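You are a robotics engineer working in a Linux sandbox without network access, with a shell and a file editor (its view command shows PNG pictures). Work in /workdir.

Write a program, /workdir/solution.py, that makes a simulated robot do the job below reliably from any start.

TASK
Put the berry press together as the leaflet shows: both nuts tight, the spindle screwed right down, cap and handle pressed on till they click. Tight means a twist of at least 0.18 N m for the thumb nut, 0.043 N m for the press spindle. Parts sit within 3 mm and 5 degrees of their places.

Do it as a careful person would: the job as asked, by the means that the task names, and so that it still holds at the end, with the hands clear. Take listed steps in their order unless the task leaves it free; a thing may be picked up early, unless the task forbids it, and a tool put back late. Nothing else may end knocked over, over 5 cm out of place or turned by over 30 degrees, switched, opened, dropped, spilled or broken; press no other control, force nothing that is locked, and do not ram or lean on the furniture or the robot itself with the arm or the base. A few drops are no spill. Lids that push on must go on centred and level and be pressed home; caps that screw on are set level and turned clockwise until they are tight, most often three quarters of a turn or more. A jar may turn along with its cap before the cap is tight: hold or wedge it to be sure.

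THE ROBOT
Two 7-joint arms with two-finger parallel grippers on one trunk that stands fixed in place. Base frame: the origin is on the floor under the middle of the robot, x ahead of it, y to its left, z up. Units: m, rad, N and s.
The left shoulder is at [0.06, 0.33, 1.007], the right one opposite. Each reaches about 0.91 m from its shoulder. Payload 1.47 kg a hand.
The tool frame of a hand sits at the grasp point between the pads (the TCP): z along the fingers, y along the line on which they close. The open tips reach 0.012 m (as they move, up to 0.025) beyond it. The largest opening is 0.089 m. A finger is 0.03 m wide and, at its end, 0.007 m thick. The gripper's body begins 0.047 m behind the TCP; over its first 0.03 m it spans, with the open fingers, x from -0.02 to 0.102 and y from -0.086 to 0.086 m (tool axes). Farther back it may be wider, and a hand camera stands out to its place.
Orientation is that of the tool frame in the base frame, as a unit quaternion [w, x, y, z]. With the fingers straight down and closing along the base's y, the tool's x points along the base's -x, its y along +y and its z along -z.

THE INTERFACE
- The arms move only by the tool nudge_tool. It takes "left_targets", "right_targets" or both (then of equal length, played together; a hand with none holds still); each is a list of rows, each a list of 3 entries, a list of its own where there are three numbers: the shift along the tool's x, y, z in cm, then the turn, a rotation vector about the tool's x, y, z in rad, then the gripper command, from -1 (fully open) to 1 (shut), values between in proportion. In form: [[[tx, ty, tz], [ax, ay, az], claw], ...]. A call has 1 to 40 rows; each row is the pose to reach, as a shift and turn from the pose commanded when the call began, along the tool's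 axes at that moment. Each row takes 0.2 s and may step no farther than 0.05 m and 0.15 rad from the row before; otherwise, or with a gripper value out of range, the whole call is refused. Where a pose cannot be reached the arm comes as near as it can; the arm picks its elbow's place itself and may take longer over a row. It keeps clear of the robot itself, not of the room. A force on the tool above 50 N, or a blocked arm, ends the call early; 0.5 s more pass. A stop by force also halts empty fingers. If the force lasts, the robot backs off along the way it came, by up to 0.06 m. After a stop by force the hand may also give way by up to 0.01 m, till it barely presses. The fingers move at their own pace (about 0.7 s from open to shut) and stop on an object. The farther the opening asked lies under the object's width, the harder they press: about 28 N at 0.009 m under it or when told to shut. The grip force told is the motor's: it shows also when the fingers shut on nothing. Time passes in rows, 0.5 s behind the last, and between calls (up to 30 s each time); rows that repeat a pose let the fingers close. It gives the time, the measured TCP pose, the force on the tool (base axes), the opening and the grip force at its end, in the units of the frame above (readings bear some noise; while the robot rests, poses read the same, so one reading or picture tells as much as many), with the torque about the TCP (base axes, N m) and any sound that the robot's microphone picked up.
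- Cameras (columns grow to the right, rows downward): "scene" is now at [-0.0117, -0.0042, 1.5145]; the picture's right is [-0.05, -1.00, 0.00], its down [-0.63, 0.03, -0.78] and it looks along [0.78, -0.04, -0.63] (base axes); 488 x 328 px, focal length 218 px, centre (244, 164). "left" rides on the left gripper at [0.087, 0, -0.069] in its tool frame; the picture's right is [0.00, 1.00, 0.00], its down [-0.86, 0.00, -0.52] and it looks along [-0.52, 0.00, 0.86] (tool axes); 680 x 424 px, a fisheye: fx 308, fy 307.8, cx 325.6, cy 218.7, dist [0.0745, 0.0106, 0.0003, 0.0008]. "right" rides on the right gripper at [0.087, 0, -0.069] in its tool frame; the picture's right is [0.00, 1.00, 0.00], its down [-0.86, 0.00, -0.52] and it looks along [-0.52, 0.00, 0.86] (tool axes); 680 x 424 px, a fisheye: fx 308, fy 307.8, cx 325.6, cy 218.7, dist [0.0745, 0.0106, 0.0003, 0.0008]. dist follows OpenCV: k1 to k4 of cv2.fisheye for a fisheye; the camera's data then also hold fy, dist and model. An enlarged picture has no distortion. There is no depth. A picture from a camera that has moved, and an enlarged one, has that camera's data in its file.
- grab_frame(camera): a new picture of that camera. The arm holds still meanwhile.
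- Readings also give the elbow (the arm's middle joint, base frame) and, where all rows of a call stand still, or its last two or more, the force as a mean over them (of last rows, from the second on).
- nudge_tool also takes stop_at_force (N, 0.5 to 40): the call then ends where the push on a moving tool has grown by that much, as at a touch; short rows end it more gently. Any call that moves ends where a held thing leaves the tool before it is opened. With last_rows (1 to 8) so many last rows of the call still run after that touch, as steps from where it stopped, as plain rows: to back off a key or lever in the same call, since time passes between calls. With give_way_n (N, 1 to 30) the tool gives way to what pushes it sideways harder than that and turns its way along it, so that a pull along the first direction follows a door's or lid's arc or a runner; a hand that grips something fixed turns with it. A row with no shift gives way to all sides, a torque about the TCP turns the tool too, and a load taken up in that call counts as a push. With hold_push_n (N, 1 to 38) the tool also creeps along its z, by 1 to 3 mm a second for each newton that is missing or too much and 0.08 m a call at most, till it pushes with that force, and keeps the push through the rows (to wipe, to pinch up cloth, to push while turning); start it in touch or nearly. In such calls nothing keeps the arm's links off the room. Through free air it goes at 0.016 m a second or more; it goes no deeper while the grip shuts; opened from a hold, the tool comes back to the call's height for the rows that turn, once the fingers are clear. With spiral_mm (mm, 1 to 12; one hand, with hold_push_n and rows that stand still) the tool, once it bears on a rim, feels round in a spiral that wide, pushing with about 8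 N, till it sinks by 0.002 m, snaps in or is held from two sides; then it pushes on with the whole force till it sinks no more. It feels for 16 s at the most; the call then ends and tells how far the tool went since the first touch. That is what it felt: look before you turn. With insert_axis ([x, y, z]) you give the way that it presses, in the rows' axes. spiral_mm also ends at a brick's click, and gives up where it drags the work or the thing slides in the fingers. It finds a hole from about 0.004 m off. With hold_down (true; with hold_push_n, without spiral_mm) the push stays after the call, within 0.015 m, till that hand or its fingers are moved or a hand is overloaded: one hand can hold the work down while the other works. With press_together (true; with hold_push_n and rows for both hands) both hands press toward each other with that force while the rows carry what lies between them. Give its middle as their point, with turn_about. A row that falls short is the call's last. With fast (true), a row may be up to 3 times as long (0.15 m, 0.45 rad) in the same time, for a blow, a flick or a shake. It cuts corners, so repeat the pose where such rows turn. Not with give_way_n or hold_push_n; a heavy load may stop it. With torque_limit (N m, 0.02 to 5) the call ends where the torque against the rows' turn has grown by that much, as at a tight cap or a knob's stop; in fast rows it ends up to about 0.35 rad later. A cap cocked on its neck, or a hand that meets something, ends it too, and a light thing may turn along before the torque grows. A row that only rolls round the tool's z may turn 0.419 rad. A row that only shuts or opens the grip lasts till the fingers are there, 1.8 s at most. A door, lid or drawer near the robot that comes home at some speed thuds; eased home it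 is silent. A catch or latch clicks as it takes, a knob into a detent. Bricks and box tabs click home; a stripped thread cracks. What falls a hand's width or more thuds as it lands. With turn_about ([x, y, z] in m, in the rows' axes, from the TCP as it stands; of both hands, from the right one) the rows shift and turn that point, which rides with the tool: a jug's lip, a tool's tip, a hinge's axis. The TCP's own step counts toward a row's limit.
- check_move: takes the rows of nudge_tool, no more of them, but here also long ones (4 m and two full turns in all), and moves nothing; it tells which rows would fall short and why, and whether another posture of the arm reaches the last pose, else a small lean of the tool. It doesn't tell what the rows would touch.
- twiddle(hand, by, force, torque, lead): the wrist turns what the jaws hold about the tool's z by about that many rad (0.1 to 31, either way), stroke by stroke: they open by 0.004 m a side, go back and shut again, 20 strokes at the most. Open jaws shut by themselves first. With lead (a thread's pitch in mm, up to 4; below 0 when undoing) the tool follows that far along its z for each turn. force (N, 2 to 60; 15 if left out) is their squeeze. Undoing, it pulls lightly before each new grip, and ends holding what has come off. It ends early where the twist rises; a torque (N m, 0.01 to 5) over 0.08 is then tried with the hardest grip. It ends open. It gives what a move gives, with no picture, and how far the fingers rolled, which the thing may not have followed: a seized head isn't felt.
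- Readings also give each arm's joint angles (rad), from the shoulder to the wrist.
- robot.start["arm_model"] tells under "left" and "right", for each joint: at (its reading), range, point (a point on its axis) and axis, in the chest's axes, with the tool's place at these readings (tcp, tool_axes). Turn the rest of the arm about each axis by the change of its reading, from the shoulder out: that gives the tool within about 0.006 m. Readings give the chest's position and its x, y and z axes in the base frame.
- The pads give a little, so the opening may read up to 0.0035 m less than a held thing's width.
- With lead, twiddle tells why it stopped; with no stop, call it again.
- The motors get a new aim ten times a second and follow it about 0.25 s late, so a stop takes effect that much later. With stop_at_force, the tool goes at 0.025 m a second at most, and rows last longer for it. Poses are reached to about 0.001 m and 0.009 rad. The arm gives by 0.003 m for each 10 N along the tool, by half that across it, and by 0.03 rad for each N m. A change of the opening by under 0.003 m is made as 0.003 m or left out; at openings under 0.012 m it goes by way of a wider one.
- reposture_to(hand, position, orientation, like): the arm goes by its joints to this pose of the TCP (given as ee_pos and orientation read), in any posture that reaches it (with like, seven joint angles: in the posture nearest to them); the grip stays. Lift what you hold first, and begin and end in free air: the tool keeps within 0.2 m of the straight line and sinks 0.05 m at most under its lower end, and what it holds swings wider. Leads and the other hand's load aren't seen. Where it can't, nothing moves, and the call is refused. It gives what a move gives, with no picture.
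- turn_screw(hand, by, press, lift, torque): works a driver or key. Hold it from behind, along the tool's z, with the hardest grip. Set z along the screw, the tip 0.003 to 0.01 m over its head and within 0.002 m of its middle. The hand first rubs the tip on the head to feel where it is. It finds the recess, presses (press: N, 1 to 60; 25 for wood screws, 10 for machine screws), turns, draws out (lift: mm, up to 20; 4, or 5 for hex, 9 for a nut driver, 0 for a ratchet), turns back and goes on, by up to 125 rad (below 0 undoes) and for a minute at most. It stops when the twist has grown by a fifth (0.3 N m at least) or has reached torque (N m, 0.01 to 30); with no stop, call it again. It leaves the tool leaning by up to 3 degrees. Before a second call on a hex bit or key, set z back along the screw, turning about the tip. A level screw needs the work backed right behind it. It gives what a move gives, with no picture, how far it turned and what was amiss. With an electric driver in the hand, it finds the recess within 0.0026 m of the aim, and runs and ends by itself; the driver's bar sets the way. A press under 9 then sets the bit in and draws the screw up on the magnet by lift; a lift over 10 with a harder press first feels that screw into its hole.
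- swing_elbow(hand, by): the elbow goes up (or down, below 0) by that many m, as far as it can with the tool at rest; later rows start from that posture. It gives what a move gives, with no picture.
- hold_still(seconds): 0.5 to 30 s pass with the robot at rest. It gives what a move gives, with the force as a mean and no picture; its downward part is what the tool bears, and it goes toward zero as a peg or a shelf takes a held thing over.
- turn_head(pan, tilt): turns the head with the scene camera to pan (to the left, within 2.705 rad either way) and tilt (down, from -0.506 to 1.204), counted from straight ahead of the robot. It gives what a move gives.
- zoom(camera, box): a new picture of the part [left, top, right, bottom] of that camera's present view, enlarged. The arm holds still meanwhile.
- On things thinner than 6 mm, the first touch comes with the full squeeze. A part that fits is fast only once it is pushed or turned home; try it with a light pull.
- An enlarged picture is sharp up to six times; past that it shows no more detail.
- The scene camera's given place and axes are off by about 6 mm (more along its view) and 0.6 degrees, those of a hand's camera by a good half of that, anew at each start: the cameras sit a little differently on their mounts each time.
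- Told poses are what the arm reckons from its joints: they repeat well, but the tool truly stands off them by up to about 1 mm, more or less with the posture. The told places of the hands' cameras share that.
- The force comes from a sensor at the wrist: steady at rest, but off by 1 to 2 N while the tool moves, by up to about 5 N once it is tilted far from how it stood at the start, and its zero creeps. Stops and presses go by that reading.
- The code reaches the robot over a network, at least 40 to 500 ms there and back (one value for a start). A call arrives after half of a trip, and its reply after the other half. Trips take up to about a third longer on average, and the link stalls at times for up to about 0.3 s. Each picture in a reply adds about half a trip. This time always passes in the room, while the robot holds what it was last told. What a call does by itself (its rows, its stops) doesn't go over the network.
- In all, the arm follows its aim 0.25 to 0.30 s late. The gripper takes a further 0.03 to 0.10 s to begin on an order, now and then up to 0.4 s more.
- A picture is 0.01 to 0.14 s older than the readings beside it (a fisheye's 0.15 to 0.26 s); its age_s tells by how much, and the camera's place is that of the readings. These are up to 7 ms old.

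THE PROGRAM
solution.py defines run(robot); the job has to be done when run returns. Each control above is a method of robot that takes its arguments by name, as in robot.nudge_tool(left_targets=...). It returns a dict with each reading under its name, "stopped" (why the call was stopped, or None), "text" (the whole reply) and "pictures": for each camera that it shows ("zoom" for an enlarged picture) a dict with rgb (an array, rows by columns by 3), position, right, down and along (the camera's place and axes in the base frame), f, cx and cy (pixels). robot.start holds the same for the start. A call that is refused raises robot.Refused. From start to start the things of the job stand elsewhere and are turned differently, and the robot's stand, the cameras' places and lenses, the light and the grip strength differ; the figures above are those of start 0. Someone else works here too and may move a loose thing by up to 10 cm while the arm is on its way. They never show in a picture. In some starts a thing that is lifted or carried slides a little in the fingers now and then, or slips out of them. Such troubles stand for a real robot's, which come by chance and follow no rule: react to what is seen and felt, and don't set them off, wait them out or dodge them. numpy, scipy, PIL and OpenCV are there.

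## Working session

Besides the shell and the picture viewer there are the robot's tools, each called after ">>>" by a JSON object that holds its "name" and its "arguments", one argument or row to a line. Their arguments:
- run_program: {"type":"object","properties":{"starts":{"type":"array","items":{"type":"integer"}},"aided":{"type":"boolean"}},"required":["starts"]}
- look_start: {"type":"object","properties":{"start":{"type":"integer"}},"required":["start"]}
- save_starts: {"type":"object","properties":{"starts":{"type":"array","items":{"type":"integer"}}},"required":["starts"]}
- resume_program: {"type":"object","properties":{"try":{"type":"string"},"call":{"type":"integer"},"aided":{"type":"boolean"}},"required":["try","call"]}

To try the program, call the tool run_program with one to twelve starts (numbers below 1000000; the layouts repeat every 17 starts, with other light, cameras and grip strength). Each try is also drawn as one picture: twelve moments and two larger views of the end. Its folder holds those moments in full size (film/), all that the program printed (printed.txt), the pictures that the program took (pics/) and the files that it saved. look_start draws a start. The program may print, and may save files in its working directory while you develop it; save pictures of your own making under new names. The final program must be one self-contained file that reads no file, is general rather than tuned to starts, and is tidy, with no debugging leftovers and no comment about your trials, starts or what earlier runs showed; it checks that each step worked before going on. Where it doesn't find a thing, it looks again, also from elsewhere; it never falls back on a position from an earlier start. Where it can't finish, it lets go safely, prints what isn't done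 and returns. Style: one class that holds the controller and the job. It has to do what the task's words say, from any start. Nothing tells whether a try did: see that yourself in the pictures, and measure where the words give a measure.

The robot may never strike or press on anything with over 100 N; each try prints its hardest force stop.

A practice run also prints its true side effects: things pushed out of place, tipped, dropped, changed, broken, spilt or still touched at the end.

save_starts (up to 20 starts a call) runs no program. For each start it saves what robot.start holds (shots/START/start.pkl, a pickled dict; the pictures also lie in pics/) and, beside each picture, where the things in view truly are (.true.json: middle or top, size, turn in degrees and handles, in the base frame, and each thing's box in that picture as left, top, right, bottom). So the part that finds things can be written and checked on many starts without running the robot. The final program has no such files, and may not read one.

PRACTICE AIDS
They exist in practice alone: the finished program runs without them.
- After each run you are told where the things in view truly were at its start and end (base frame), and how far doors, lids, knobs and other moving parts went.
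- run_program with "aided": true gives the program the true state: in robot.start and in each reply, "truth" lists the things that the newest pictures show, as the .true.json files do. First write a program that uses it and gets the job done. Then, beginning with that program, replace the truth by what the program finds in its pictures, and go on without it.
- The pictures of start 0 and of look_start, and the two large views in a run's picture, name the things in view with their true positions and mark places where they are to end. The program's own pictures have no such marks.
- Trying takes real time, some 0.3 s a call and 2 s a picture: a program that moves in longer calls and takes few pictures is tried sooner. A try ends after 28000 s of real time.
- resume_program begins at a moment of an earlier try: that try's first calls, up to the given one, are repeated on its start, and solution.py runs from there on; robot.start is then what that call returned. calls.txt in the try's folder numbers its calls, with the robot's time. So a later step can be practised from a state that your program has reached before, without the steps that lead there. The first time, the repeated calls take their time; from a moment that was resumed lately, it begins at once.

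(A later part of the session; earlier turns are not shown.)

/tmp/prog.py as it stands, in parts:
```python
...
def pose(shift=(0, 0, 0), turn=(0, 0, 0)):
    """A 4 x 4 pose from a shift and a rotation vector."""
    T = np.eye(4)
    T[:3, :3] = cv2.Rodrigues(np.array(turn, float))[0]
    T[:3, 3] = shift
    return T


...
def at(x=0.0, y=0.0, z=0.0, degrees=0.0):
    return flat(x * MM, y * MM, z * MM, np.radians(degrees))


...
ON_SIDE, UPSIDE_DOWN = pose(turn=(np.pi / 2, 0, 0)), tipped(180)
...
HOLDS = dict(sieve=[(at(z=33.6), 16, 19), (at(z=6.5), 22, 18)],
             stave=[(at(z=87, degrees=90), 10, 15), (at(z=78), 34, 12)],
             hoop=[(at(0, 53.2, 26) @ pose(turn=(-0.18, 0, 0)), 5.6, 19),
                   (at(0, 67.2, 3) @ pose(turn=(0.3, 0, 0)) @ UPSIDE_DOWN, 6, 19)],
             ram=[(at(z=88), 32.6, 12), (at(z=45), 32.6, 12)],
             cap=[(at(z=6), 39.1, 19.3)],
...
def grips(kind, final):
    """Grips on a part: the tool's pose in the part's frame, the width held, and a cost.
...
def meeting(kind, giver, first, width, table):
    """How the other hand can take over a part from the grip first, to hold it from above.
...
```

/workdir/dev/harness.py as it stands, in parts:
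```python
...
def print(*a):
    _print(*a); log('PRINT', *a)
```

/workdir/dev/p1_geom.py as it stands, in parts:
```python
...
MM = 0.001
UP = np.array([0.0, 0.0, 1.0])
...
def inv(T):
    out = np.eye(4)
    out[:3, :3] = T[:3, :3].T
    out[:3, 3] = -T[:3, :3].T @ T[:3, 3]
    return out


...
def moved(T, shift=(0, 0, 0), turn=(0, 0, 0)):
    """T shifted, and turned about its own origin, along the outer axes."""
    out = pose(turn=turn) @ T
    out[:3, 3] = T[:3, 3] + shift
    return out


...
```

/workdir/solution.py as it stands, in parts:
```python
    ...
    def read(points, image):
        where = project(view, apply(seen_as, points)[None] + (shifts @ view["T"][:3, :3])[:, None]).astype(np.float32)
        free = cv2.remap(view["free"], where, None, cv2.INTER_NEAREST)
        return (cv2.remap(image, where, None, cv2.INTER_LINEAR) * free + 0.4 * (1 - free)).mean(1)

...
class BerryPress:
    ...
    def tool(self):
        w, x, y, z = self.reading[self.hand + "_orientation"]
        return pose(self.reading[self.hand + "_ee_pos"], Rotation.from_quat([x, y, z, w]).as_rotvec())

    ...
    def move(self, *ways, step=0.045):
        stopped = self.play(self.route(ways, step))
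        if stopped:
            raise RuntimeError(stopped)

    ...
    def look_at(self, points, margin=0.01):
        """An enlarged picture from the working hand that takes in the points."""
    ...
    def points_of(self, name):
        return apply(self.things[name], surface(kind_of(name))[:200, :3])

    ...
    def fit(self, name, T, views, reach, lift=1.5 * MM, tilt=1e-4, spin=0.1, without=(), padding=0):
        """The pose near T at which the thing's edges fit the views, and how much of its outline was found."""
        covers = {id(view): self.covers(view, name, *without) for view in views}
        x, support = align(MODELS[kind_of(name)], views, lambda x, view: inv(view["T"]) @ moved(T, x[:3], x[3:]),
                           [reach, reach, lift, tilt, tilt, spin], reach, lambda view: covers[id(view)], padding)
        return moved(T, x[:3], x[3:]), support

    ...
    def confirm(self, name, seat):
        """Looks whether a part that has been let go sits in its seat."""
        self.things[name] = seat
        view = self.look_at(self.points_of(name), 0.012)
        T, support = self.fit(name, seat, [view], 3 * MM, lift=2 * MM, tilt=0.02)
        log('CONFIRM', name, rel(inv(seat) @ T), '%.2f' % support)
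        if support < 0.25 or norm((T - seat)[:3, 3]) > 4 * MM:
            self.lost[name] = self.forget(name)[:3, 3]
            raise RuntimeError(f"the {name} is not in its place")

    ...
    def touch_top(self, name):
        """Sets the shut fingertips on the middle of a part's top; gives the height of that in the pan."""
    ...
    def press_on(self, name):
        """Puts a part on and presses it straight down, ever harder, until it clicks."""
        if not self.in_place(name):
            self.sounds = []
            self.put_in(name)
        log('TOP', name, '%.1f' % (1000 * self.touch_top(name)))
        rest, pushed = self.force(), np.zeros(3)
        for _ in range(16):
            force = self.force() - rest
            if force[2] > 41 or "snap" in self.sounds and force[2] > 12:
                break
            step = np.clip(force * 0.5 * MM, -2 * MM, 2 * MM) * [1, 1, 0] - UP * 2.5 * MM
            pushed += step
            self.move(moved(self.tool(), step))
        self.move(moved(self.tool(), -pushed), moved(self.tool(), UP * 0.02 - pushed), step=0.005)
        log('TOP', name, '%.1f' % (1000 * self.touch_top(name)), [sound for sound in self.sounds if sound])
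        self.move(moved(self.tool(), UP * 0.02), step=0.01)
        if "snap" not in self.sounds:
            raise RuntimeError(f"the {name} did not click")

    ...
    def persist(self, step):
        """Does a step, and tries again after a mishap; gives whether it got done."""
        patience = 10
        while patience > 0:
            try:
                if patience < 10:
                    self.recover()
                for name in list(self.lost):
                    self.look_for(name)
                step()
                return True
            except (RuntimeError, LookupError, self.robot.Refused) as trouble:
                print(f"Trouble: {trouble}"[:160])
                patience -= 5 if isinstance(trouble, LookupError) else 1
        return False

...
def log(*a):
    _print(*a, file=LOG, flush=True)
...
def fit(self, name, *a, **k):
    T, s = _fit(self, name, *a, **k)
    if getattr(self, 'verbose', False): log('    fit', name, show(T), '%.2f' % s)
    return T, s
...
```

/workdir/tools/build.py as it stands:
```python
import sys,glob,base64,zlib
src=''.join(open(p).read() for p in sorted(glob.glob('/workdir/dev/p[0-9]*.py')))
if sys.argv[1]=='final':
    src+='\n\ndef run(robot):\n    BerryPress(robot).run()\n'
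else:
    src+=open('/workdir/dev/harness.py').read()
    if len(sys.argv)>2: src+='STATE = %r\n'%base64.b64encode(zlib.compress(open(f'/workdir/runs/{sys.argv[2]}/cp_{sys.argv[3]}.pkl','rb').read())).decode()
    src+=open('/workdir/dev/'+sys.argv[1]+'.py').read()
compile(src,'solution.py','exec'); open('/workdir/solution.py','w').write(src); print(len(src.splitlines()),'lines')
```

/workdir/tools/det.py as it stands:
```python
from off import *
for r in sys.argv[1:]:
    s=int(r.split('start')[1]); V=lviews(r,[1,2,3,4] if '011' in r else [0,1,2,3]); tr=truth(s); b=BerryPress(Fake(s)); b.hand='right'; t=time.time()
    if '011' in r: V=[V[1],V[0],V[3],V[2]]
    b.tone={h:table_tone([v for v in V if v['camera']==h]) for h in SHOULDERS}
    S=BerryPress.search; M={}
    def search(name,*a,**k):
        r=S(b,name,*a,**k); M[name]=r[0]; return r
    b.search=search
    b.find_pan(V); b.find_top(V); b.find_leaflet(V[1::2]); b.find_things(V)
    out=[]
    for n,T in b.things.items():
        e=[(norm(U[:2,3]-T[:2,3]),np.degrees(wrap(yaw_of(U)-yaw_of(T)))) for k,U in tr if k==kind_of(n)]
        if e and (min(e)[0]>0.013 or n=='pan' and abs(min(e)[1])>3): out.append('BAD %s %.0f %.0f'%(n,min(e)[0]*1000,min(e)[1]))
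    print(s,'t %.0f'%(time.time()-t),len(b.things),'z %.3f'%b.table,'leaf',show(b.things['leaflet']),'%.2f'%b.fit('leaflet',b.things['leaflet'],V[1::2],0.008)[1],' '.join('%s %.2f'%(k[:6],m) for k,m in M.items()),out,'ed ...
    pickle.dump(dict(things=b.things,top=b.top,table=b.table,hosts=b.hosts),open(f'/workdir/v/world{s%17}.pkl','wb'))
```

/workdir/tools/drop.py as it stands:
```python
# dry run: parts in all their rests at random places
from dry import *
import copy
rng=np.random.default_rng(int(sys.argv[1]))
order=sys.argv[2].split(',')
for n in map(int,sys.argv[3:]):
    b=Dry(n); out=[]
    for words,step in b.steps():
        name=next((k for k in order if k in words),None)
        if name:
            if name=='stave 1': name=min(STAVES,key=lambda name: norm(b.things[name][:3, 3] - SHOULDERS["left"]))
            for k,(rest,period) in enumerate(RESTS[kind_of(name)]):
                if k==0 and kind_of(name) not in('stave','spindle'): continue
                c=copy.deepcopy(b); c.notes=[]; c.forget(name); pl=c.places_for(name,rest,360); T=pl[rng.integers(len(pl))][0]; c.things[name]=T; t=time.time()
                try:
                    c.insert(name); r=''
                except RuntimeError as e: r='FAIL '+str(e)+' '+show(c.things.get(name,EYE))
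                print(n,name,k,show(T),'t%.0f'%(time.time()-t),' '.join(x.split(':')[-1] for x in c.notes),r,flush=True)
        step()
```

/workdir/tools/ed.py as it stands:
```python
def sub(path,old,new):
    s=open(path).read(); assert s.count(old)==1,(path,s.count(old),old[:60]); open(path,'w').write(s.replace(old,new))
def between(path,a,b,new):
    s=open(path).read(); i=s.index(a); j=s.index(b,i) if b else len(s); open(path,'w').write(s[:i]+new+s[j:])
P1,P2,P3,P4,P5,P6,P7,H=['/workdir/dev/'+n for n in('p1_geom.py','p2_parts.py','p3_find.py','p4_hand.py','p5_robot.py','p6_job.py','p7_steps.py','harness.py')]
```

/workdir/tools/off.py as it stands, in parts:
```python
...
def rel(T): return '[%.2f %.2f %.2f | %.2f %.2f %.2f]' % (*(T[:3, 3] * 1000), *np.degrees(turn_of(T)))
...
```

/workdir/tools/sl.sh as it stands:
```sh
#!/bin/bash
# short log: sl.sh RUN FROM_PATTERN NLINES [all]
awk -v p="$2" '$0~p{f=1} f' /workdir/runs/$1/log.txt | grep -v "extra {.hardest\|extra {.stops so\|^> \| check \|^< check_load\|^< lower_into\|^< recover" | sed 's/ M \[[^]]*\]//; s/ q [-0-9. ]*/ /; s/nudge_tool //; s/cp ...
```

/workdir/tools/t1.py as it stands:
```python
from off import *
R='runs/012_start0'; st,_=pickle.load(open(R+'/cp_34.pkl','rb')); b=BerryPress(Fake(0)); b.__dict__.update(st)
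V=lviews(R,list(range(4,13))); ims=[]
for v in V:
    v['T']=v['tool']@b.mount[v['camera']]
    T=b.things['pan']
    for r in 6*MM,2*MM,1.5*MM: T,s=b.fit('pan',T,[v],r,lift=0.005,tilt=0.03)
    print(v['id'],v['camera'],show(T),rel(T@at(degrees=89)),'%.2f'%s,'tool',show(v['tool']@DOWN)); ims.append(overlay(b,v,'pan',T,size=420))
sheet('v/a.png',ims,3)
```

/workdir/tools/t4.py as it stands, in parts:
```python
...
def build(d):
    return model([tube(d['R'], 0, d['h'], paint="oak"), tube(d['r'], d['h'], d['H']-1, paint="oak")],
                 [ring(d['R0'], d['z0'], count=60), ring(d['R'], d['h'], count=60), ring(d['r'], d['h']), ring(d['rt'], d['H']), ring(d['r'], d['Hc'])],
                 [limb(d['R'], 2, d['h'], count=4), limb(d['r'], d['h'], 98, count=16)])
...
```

```bash
cd /workdir; cat dev/p2_parts.py
```

```text
# ---------------------------------------------------------------- the parts
# Each part stands on z = 0 of its own frame, the way up that it has in the finished press.

POST, SPOUT, SLOT = 100.7, 100.0, 54.8
FLOOR, SHOULDER, STUD = 72.5, 189.4, 221.4
SLOTS = [at(degrees=22.5 + 45 * k) @ at(SLOT, 0, 51.7) for k in range(8)]
RACK_SLOTS = [at(x, y, 5.6) for x in (-30.1, 30.1) for y in (-78.15, -26.05, 26.05, 78.15)]


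def pan_model():
    solids = [tube(88.9, 50, 68.5, 84.8, paint="red"), tube(85, 40, 54, paint="red"), tube(64, 54, 70, paint="red"),
              tube(15.9, 38, 58.4, 12.8, at(0, -SPOUT), paint="red")]
    edges = [ring(88.9, 68.5, arc=(-78, 258), count=90), ring(84.8, 68.5, arc=(-78, 258), dark=-1, count=90),
             ring(15.9, 58.4, at(0, -SPOUT), arc=(150, 390)), ring(12.8, 58.4, at(0, -SPOUT), dark=-1)]
    limbs = []
    for k in range(8):
        edges += [line((5, side, FLOOR), (39, side, FLOOR), at(degrees=45 * k), dark=(0, -side, 0)) for side in (1, -1)]
        wall = at(degrees=22.5 + 45 * k)
        edges += [line((64.3, -24, FLOOR - 0.3), (64.3, 24, FLOOR - 0.3), wall, dark=(1, 0, 0)),
                  line((49.1, -16, FLOOR), (49.1, 16, FLOOR), wall, dark=(1, 0, 0))]
    for post in at(POST), at(-POST):
        solids += [tube(8, 70, SHOULDER, 0, post, paint="steel"), tube(4, SHOULDER, STUD, 0, post, paint="steel"),
                   slab(13, 12, 48, 68, post, paint="red")]
        edges += [ring(8, SHOULDER, post, dark=1, count=24), ring(3, STUD, post, count=16)]
        limbs += [limb(3.9, 192, 220, post, count=10), limb(8, 80, 185, post, count=10)]
    solids += [slab(20, 8.5, 0, 40, at(degrees=45 + 90 * k) @ at(87), "red") for k in range(4)]
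    return model(solids, edges, limbs)


def leaflet_model():
    board = pose(turn=(0, np.radians(30), 0))
    corners = [(0, -212, 0), (0, 212, 0), (0, 212, 302), (0, -212, 302)]
    return model([slab(2, 212, 0, 302, board @ at(2), paint="paper"), slab(95, 210, 0, 3, at(105))],
                 [line(corners[k - 1], corners[k], board, count=30) for k in range(4)])


def rack_model():
    return model([slab(50.2, 107.6, 0, 27, paint="walnut")], box_edges(50.2, 107.6, 0, 27, count=14))


def block_model():
    return model([slab(30, 30, 0, 34, paint="walnut")], box_edges(30, 30, 0, 34) + [ring(7.1, 34, dark=-1, count=24)])


def sieve_model():
    solids = [tube(11, 0, 12.7, paint="steel"), tube(3, 12.7, 28.4, paint="steel"), tube(8, 28.4, 38.9, paint="black"),
              tube(6, 38.9, 41, paint="black")]
    return model(solids, [ring(11, 0), ring(11, 12.7), ring(8, 28.4), ring(8, 38.9), ring(6, 41, count=24)],
                 [limb(11, 0, 12.7), limb(3, 12.7, 28.4), limb(8, 28.4, 38.9, dark=-1)])


def stave_model():
    return model([slab(5, 17, 0, 95, paint="oak")], box_edges(5, 17, 0, 95))


def hoop_model():
    solids = [tube(68.5, 0, 14, 62.5, paint="steel"), tube(66.6, 14, 17, 50.8, paint="steel"),
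              tube(55.5, 17, 23, 51.3, paint="steel"), tube(56.6, 23, 29, 52.6, paint="steel")]
    return model(solids, [ring(70.1, 0, count=50), ring(66.6, 17, count=80), ring(56.8, 29, count=80), ring(53, 29, count=80),
                          ring(62.5, 14, count=50), ring(51, 14, count=50)])


def ram_model():
    return model([tube(47.9, 0, 16.5, paint="oak"), tube(16.2, 16.5, 99.5, paint="oak")],
                 [ring(47.9, 1.5, count=60), ring(47.9, 16.5, count=60), ring(16.2, 16.5), ring(16.2, 99.2), ring(14.8, 101)],
                 [limb(47.9, 2, 16.5, count=4), limb(16.2, 16.5, 99, count=16)])


def cap_model():
    return model([tube(19.55, 6.5, 11.75, paint="brass"), tube(19.55, 0, 6.5, 16.8, paint="brass")],
                 [ring(19.55, 0), ring(19.55, 11.75), ring(16.8, 0), ring(16.8, 6.5, count=24)], [limb(19.55, 0, 11.75)])


def yoke_model():
    solids = [slab(32, 11.8, 0, 18.6, at(side * 52), paint="red") for side in (1, -1)] + [tube(20, 0, 24.4, paint="red")]
    edges = [ring(20, 24.4), ring(20, 0), ring(6.4, 26, dark=-1, count=30)]
    for end in at(degrees=0), at(degrees=180):
        solids += [tube(13.8, 0, 19.5, 0, end @ at(100.5), paint="red")]
        edges += [ring(13.8, z, end @ at(100.5), arc=(-115, 115), count=24) for z in (0, 19.5)]
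        edges += [ring(4.55, 19.5, end @ at(100.5), dark=-1, count=24)]
        edges += [line((20, y, z), (88, y, z), end, count=14) for y in (11.8, -11.8) for z in (0, 18.6)]
    return model(solids, edges)


def nut_model():
    a = np.radians(np.arange(0, 360, 6))
    rim = np.c_[np.cos(a), np.sin(a), 0 * a] * (14.25 + 0.71 * np.cos(6 * a))[:, None]
    along = np.roll(rim, -1, 0) - np.roll(rim, 1, 0)
    edges = [samples(rim + UP * z, along, -unit(rim), EYE) for z in (6.6, 16.2)]
    return model([tube(13.6, 6.4, 16.4, paint="black"), tube(8.8, 0, 6.4, paint="black")],
                 edges + [ring(4.1, 17, count=16), ring(8.9, 0.4, count=24), ring(5.3, 0, dark=-1, count=24)],
                 [limb(14.4, 6.6, 16.2, dark=-1, count=4)])


def spindle_model():
    solids = [tube(5.5, 0, 48.1, paint="steel"), tube(12.5, 48.1, 62.1, paint="steel"), tube(4.8, 62.1, 72.1, paint="steel")]
    return model(solids, [ring(12.5, 48.1), ring(12.5, 62.1), ring(3.8, 72.1, count=16), ring(4.5, 0, count=16)],
                 [limb(5.6, 2, 46, count=20), limb(12.5, 48.1, 62.1), limb(4.8, 62.1, 71)])


def handle_model():
    solids = [tube(12, 0, 14.6, paint="black"), tube(9.1, 14.6, 17.5, paint="black")]
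    edges = [ring(12, 0, dark=-1), ring(12, 14.6), ring(9.1, 17.5, count=24), ring(4.8, 0, dark=-1, count=16)]
    limbs = [limb(12, 0, 14.6, dark=-1)]
    for end in at(degrees=0), at(degrees=180):
        bar, knob = end @ pose((0, 0, 9.5 * MM), (0, np.pi / 2, 0)), end @ at(55)
        solids += [tube(4.2, 12, 47, 0, bar, paint="steel"), tube(8.9, 5.8, 13.5, 0, knob, paint="black"),
                   tube(5, 1, 18, 0, knob, paint="black")]
        edges += [ring(8.9, z, knob, dark=-1, count=24) for z in (5.8, 13.5)]
        limbs += [limb(4.2, 13, 46, bar, count=10), limb(8.9, 5.8, 13.5, knob, dark=-1, count=3)]
    return model(solids, edges, limbs)


def joined(*members):
    """One model from pairs of a model and its place."""
    def shifted(rows, T, directions):
        return np.hstack([apply(T, rows[:, :3]), *(rows[:, k:k + 3] @ T[:3, :3].T for k in directions),
                          rows[:, directions[-1] + 3:]])

    return model([solid for shape, T in members for solid in placed(shape["solids"], T)],
                 [shifted(shape["edges"], T, (3, 6)) for shape, T in members],
                 [shifted(shape["limbs"], T, (3,)) for shape, T in members])


MODELS = dict(pan=pan_model(), leaflet=leaflet_model(), rack=rack_model(), block=block_model(), sieve=sieve_model(),
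              stave=stave_model(), hoop=hoop_model(), ram=ram_model(), cap=cap_model(), yoke=yoke_model(),
              nut=nut_model(), spindle=spindle_model(), handle=handle_model())
MODELS["nut"]["bulk"] = [tube(15, 6, 17), tube(9, 0, 6)]
MODELS["bowl"] = model(MODELS["pan"]["solids"][:3], [ring(88.9, 68.5, count=90), ring(84.8, 68.5, dark=-1, count=90)])
MODELS["spout"] = model([tube(15.9, 38, 58.4, 0, at(0, -SPOUT - 3), paint="red")], [])
MODELS["full rack"] = joined((MODELS["rack"], EYE), *((MODELS["stave"], slot) for slot in RACK_SLOTS))


def tipped(about_y, about_z=0.0):
    return pose(turn=(0, np.radians(about_y), 0)) @ at(degrees=about_z)


# The ways in which a thing can lie on the table, the usual one first, each with the turn (degrees) after
# which it looks the same again; 0 where every turn does.
ON_SIDE, UPSIDE_DOWN = pose(turn=(np.pi / 2, 0, 0)), tipped(180)
RESTS = {"bowl": [(EYE, 0)], "rack": [(EYE, 180)], "full rack": [(EYE, 180)], "block": [(EYE, 90)],
         "sieve": [(EYE, 0), (tipped(96.5), 360)],
         "stave": [(tipped(90), 180), (tipped(90, 90), 180), (EYE, 180)],
         "hoop": [(EYE, 0), (UPSIDE_DOWN, 0)],
         "ram": [(EYE, 0), (tipped(111.2), 360)],
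         "cap": [(EYE, 0), (UPSIDE_DOWN, 0)],
         "yoke": [(EYE, 180), (UPSIDE_DOWN, 180), (ON_SIDE, 360)],
         "nut": [(EYE, 60), (UPSIDE_DOWN, 60), (tipped(90, 30), 360), (tipped(45, 30), 360)],
         "spindle": [(tipped(82.7), 360)],
         "handle": [(EYE, 180), (UPSIDE_DOWN, 180), (ON_SIDE, 360)]}

# For each part of the press: what it goes into or onto, its seats there, and how far (mm) it is lowered to them.
SEATS = dict(sieve=("pan", [at(0, -SPOUT, 44)], 15),
             stave=("pan", SLOTS, 21),
             hoop=("pan", [at(z=133.5)], 14),
             ram=("pan", [at(z=FLOOR)], 91),
             cap=("ram", [at(z=94.5)], 7),
             yoke=("pan", [at(z=190.5)], 32),
             nut=("pan", [at(POST, 0, 219), at(-POST, 0, 219)], 3),
             spindle=("yoke", [at(z=6)], 19),
             handle=("yoke", [at(z=53)], 8))
STANDS = dict(stave=("rack", RACK_SLOTS, 22), spindle=("block", [at(z=4)], 30))
STAVES, NUTS = [f"stave {number}" for number in range(1, 9)], ["nut 1", "nut 2"]

# Screws: the thread's lead (mm), the twist to tighten with (N m), and the height (mm) in the pan when tight.
THREADS = dict(nut=(1.25, 0.27, 211.5), spindle=(4, 0.08, 179.7))


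def kind_of(name):
    return name.rstrip(" 0123456789")


def turned(T, period, step=15):
    """The poses that look like T, for a thing that repeats after period degrees about its own z."""
    return np.array([T @ at(degrees=degrees) for degrees in range(0, 360, period or step)])


SYMMETRY = dict(sieve=0, stave=180, hoop=0, ram=0, cap=0, yoke=180, nut=60, spindle=0, handle=180)


def alike(kind, T):
    """The poses that are as good as T and differ from it by a turn about the vertical."""
    return turned(T, SYMMETRY[kind], 30) if abs(T[2, 2]) > 0.99 else T[None]


# Where the fingers may take a part: the spot (they close along its y), its width there, and how deep (mm beyond the
# TCP) the spot lies between the pads. A part is fitted by its first spot, with the fingers leaning by up to LEANS degrees.
HOLDS = dict(sieve=[(at(z=33.6), 16, 19), (at(z=6.5), 22, 18)],
             stave=[(at(z=87, degrees=90), 10, 15), (at(z=78), 34, 12)],
             hoop=[(at(0, 53.2, 26) @ pose(turn=(-0.18, 0, 0)), 5.6, 19),
                   (at(0, 67.2, 3) @ pose(turn=(0.3, 0, 0)) @ UPSIDE_DOWN, 6, 19)],
             ram=[(at(z=88), 32.6, 12), (at(z=45), 32.6, 12)],
             cap=[(at(z=6), 39.1, 19.3)],
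             yoke=[(at(z=12), 40, 14.5), (at(42, 0, 10), 23.6, 16), (at(68, 0, 10), 23.6, 16),
                   (at(42, 0, 9.3) @ ON_SIDE, 18.6, 16)],
             nut=[(at(z=11), 30, 17.5), (at(z=11, degrees=-30), 30, 17.5), (at(z=2.5, degrees=-30), 17.6, 22.5)],
             spindle=[(at(z=55), 25, 18), (at(z=30), 11.5, 18), (at(z=36) @ ON_SIDE, 72.1, 12)],
             handle=[(at(z=8), 24, 18.5), (at(55, 0, 9.5), 17.8, 18), (at(55, 0, 9.5) @ ON_SIDE, 17, 18)])
LEANS = dict(sieve=20, stave=20, ram=20, yoke=20)
```

```bash
cd /workdir; cat tools/off.py | head -30; cat > /tmp/a.py <<'E'
from dry import *
G=grips('hoop',False); print(len(G), len([g for g in G if g[2]>=0.5]))
for g,w,c in G:
    if c>=0.5 and g[2,2]>0.8: 
        m=meeting('hoop','left',g,w,0.74); print(rel(g),'%.2f'%c, m is not None)
E
cp /tmp/a.py tools/t1.py; timeout 500 tools/py tools/t1.py | head -50
```

```text
# offline access to the program
import sys,time,json; sys.path.insert(0,'/workdir/tools')
from lv import *
log=lambda *a:None
PARTS=sorted(glob.glob('/workdir/dev/p[0-9]*.py'))
exec(compile(''.join(open(p).read() for p in PARTS),'/tmp/prog.py','exec')); open('/tmp/prog.py','w').write(''.join(open(p).read() for p in PARTS))
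def show(T): return '[%.1f %.1f %.1f yaw %.1f tilt %.1f]' % (*(T[:3, 3] * 1000), np.degrees(yaw_of(T)), np.degrees(np.arccos(np.clip(T[2, 2], -1, 1))))
def rel(T): return '[%.2f %.2f %.2f | %.2f %.2f %.2f]' % (*(T[:3, 3] * 1000), *np.degrees(turn_of(T)))
def truth(s):
    th={}
    for f in glob.glob(f'/workdir/shots/{s%17}/pics/*.true.json'):
        for t in json.load(open(f))['things']: th[(t['name'],*t['centre'][:2])]=t
    out=[]
    for t in th.values():
        k=t['name'].split()[-1]; T=flat(*t['centre'][:2],0.74,np.radians(t['yaw']))
        if k=='pan': T=T@at(0,13.5)
        if k=='stave': T=T@at(0,0,6,90)
        if k!='spindle': out.append((k,T))
    return out
class Fake:
    Refused=ValueError
    def __init__(s,n=0): s.start=pickle.load(open(f'/workdir/shots/{n%17}/start.pkl','rb'))
def lviews(D,ids=None):
    V=views(D,ids)
    for v in V:
        if 'fingers' not in v: v['fingers']=placed(finger_solids(v['opening']),inv(MOUNT)) if 'opening' in v else []
        v.setdefault('load',[])
    return V
def overlay(b,v,name,T,gain=1.6,size=500,pad=25,without=()):
    s=outline(MODELS[kind_of(name)],inv(v['T'])@T,v,b.covers(v,name,*without)); im=(255*(v['rgb']/255.)**(1/gain)).astype(np.uint8)
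66 0
```

```bash
cd /workdir; ls runs | tail -8; grep -l "turn_over hoop" runs/024*/log.txt; f=$(grep -l "turn_over hoop" runs/024*/log.txt | head -1); d=$(basename $(dirname $f)); tools/sl.sh $d "turn_over hoop" 40 all
```

```text
023_start18
023_start20
023_start22
023_start24
024_start64
024_start65
024_start66
024_start67
runs/024_start67/log.txt
  #390 t=899 left n=17  pos [500.6, 243.5, 844.8] F [-0.7, 0.3, 0.4] op 16.3 
  #391 picture 77 left f=648
    locate hoop 0.84
< locate True hoop [512.9 308.4 770.0 yaw -168.6 tilt 180.0] d [0.77 0.29 0.77 | -0.00 0.00 0.00]
  #392 t=900 left n=3  pos [501.5, 244.1, 816.2] F [-0.8, -0.1, 0.1] op 16.6 
  #393 t=902 left n=7 {'sf': 5} pos [502.1, 242.8, 785.4] F [-1.3, 0.0, 0.5] op 16.3 
  #394 t=904 left n=2  pos [502.2, 242.7, 785.9] F [-1.2, -0.3, 1.6] op 7.0 
  #395 t=906 left n=9 {'sf': 18} pos [502.2, 243.5, 825.7] F [-0.7, 0.0, -0.8] op 5.6 
  #396 t=909 left n=13  pos [454.1, 11.1, 1190.0] F [0.0, 0.3, -1.1] op 5.6 
  #397 picture 78 left f=434
    load 0 [0.03 0.13 0.13 | -0.15 -0.12 0.14] 0.14
    load 0.08 [0.05 0.03 1.81 | 0.02 0.14 0.15] 0.15
    load 0.08 [0.03 -0.04 5.21 | 0.02 0.09 -0.00] 0.12
    load 0.08 [0.11 0.21 10.43 | -0.01 -0.09 0.07] 0.13
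    load 0.22 [0.12 -0.04 -0.41 | -0.02 -21.84 0.08] 0.15
    load 0.22 [0.03 0.02 0.48 | -0.01 -11.36 0.01] 0.12
    load 0.22 [0.11 0.00 -1.03 | 0.00 -4.16 0.05] 0.16
    load 0.22 [0.45 -0.13 -0.27 | -0.00 3.41 0.09] 0.16
    load 0.22 [-0.19 -0.11 0.60 | -0.00 12.38 -0.05] 0.13
    load 0.22 [-0.23 0.12 -0.15 | 0.01 21.83 0.09] 0.19
    load 0.22 [-0.36 0.04 9.06 | -0.03 -21.78 -0.03] 0.16
    load 0.22 [-0.13 0.01 6.84 | -0.01 -10.26 0.04] 0.12
    load 0.22 [0.06 -0.14 7.08 | 0.00 -3.63 -0.02] 0.14
    load 0.22 [-0.40 0.03 5.58 | 0.01 3.47 -0.01] 0.14
    load 0.22 [-0.22 -0.07 6.94 | -0.00 10.78 0.20] 0.15
    load 0.22 [0.27 -0.11 6.75 | 0.00 23.16 0.08] 0.16
  #398 t=914 right n=16  pos [485.4, -108.4, 1196.8] F [-0.4, 0.8, -0.6] op 14.8 
  #399 picture 79 right f=752
  #400 t=916 right n=3  pos [488.7, -80.7, 1193.2] F [-0.4, 1.0, -0.4] op 14.8 
  #401 t=918 right n=7 {'sf': 5} pos [489.4, -52.8, 1191.3] F [0.1, -2.5, 1.1] op 14.8 
  #402 t=919 right n=2  pos [489.2, -52.1, 1190.0] F [0.5, -2.6, -0.7] op 24.1 
  #403 t=922 right n=13  pos [489.3, -242.9, 1195.1] F [-0.1, 1.1, -0.6] op 24.1 
  #404 t=925 right n=12  pos [420.5, -462.1, 1097.0] F [-0.6, 0.7, -0.4] op 24.1 
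< hand_over FAILED RuntimeError('the fingers did not get to the hoop')
< turn_over FAILED RuntimeError('the fingers did not get to the hoop')
< stage FAILED RuntimeError('the fingers did not get to the hoop')
PRINT Trouble: the fingers did not get to the hoop
  #405 t=927 left n=8 {'sf': 18} pos [453.6, 10.8, 1220.1] F [-0.5, -0.4, -1.2] op 5.6 
  #406 t=930 left n=12  pos [443.9, 168.7, 815.6] F [-0.6, 0.3, -0.3] op 5.2 
  #407 picture 80 left f=434
```

```bash
cd /workdir; cat > tools/t1.py <<'E'
from dry import *
for tilt,w,r in (0.3,8,67.2),(0.3,9,67.2),(0.25,8,67.2),(0.3,8,66.5),(0.3,9,66),(0.3,10,66):
    HOLDS['hoop'][1]=(at(0, r, 3) @ pose(turn=(tilt, 0, 0)) @ UPSIDE_DOWN, w, 19); grips.cache_clear()
    G=[g for g in grips('hoop',False) if g[2]>=0.5]
    print(tilt,w,r,len(G),[(rel(g),meeting('hoop','left',g,w,0.74) is not None) for g,w,c in sorted(G,key=lambda g:g[2]+abs(g[0][0,2]))[:2]])
E
timeout 500 tools/py tools/t1.py | head -50
```

```text
0.3 8 67.2 4 [('[4.74 74.39 -20.24 | -58.97 -24.49 162.01]', True), ('[4.74 74.39 -20.24 | 16.48 -39.69 -6.00]', True)]
0.3 9 67.2 28 [('[1.44 73.85 -18.49 | -44.96 -25.36 167.81]', True), ('[1.44 73.85 -18.49 | 16.79 -29.77 -4.50]', True)]
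0.25 8 67.2 0 []
0.3 8 66.5 42 [('[3.86 73.73 -20.39 | -30.41 26.06 -172.44]', True), ('[3.86 73.73 -20.39 | 17.01 19.85 3.00]', True)]
0.3 9 66 94 [('[0.00 71.61 -15.15 | -0.00 -26.90 177.98]', True), ('[0.00 71.61 -15.15 | 17.19 -0.00 0.00]', True)]
0.3 10 66 116 [('[0.00 71.61 -15.15 | -0.00 -26.90 177.98]', True), ('[0.00 71.61 -15.15 | 17.19 -0.00 0.00]', True)]
```

```bash
cd /workdir; cat > tools/t1.py <<'E'
from ed import *
sub(P2,"(at(0, 67.2, 3) @ pose(turn=(0.3, 0, 0)) @ UPSIDE_DOWN, 6, 19)","(at(0, 66, 3) @ pose(turn=(0.3, 0, 0)) @ UPSIDE_DOWN, 9, 19)")
E
tools/py tools/t1.py; (timeout 560 tools/py tools/drop.py 1 "hoop,cap" 0 2 & timeout 560 tools/py tools/det.py runs/021_start47 runs/021_start51 & wait)
```

```text
0 hoop 1 [725.0 50.0 764.9 yaw 0.0 tilt 180.0] t6 l20 PASS75/75 l10 
0 cap 1 [475.0 -150.0 747.7 yaw 0.0 tilt 180.0] t3 l0 PASS90/90 r0 
47 t 15 21 z 0.733 leaf [864.3 101.1 733.6 yaw 7.1 tilt 0.0] 0.76 bowl 0.62 full r 0.61 block 0.79 yoke 0.82 hoop 0.56 ram 0.68 cap 0.91 handle 0.70 nut 1 0.79 nut 2 0.75 sieve 0.61 spindl 0.60 [] edge 0.33
51 t 16 21 z 0.736 leaf [860.4 117.1 734.9 yaw 9.4 tilt 0.0] 0.76 bowl 0.61 full r 0.82 block 0.78 yoke 0.81 hoop 0.66 ram 0.74 cap 0.84 handle 0.57 nut 1 0.64 nut 2 0.68 sieve 0.56 spindl 0.59 [] edge 0.39
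2 hoop 1 [475.0 250.0 760.4 yaw 0.0 tilt 180.0] t1 l17 PASS76/76 r10 
2 cap 1 [500.0 -200.0 743.1 yaw 0.0 tilt 180.0] t2 r0 PASS90/90 l0 
```

```bash
cd /workdir; cat > tools/t1.py <<'E'
from ed import *
sub(P7,"""        log('TOP', name, '%.1f' % (1000 * self.touch_top(name)))
""","""        self.touch_top(name)
""")
sub(P7,"""        log('TOP', name, '%.1f' % (1000 * self.touch_top(name)), [sound for sound in self.sounds if sound])
        self.move(moved(self.tool(), UP * 0.02), step=0.01)
""","""        log('TOP', name, [sound for sound in self.sounds if sound])
""")
sub(P7,"""        view = self.look_at(self.points_of(name), 0.012)
        T, support = self.fit(name, self.things[name], [view], 4 * MM, lift=4 * MM, spin=0.5)
        log('CONFIRM', name, rel(inv(self.things[name]) @ T), '%.2f' % support)
""","")
sub(P7,"""            except (RuntimeError, LookupError, self.robot.Refused) as trouble:
                print(f"Trouble: {trouble}"[:160])
                patience -= 5 if isinstance(trouble, LookupError) else 1
""","""            except Exception as trouble:
                print(f"Trouble: {trouble}"[:160])
                log(traceback.format_exc() if not isinstance(trouble, RuntimeError) else '')
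                patience -= 1 if isinstance(trouble, (RuntimeError, self.robot.Refused)) else 5
""")
E
tools/py tools/t1.py; python3 - <<'E'
p='/workdir/tools/build.py'; s=open(p).read()
s=s.replace("    src+='\\n\\ndef run","    src=''.join(l for l in src.splitlines(True) if not l.lstrip().startswith('log('))\n    src+='\\n\\ndef run")
open(p,'w').write(s)
E
python3 tools/build.py final; grep -n "log(" solution.py; python3 -m pyflakes solution.py 2>&1 | head; cp solution.py /workdir/final_candidate_a.txt; python3 tools/build.py e11; rm -rf dev_ctx7; cp -r dev dev_ctx7; head -30 dev/p1_geom.py
```

```text
1983 lines
528:    red, green, blue = np.moveaxis(np.log(view["soft"] + 8), -1, 0)
python3.13: No module named pyflakes
2074 lines
import bisect
import functools
import itertools

import cv2
import numpy as np
from scipy import ndimage, spatial
from scipy.spatial.transform import Rotation

MM = 0.001
UP = np.array([0.0, 0.0, 1.0])
EYE = np.eye(4)


# ---------------------------------------------------------------- poses

def pose(shift=(0, 0, 0), turn=(0, 0, 0)):
    """A 4 x 4 pose from a shift and a rotation vector."""
    T = np.eye(4)
    T[:3, :3] = cv2.Rodrigues(np.array(turn, float))[0]
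    T[:3, 3] = shift
    return T


def flat(x=0.0, y=0.0, z=0.0, yaw=0.0):
    return pose((x, y, z), (0, 0, yaw))


def inv(T):
    out = np.eye(4)
```

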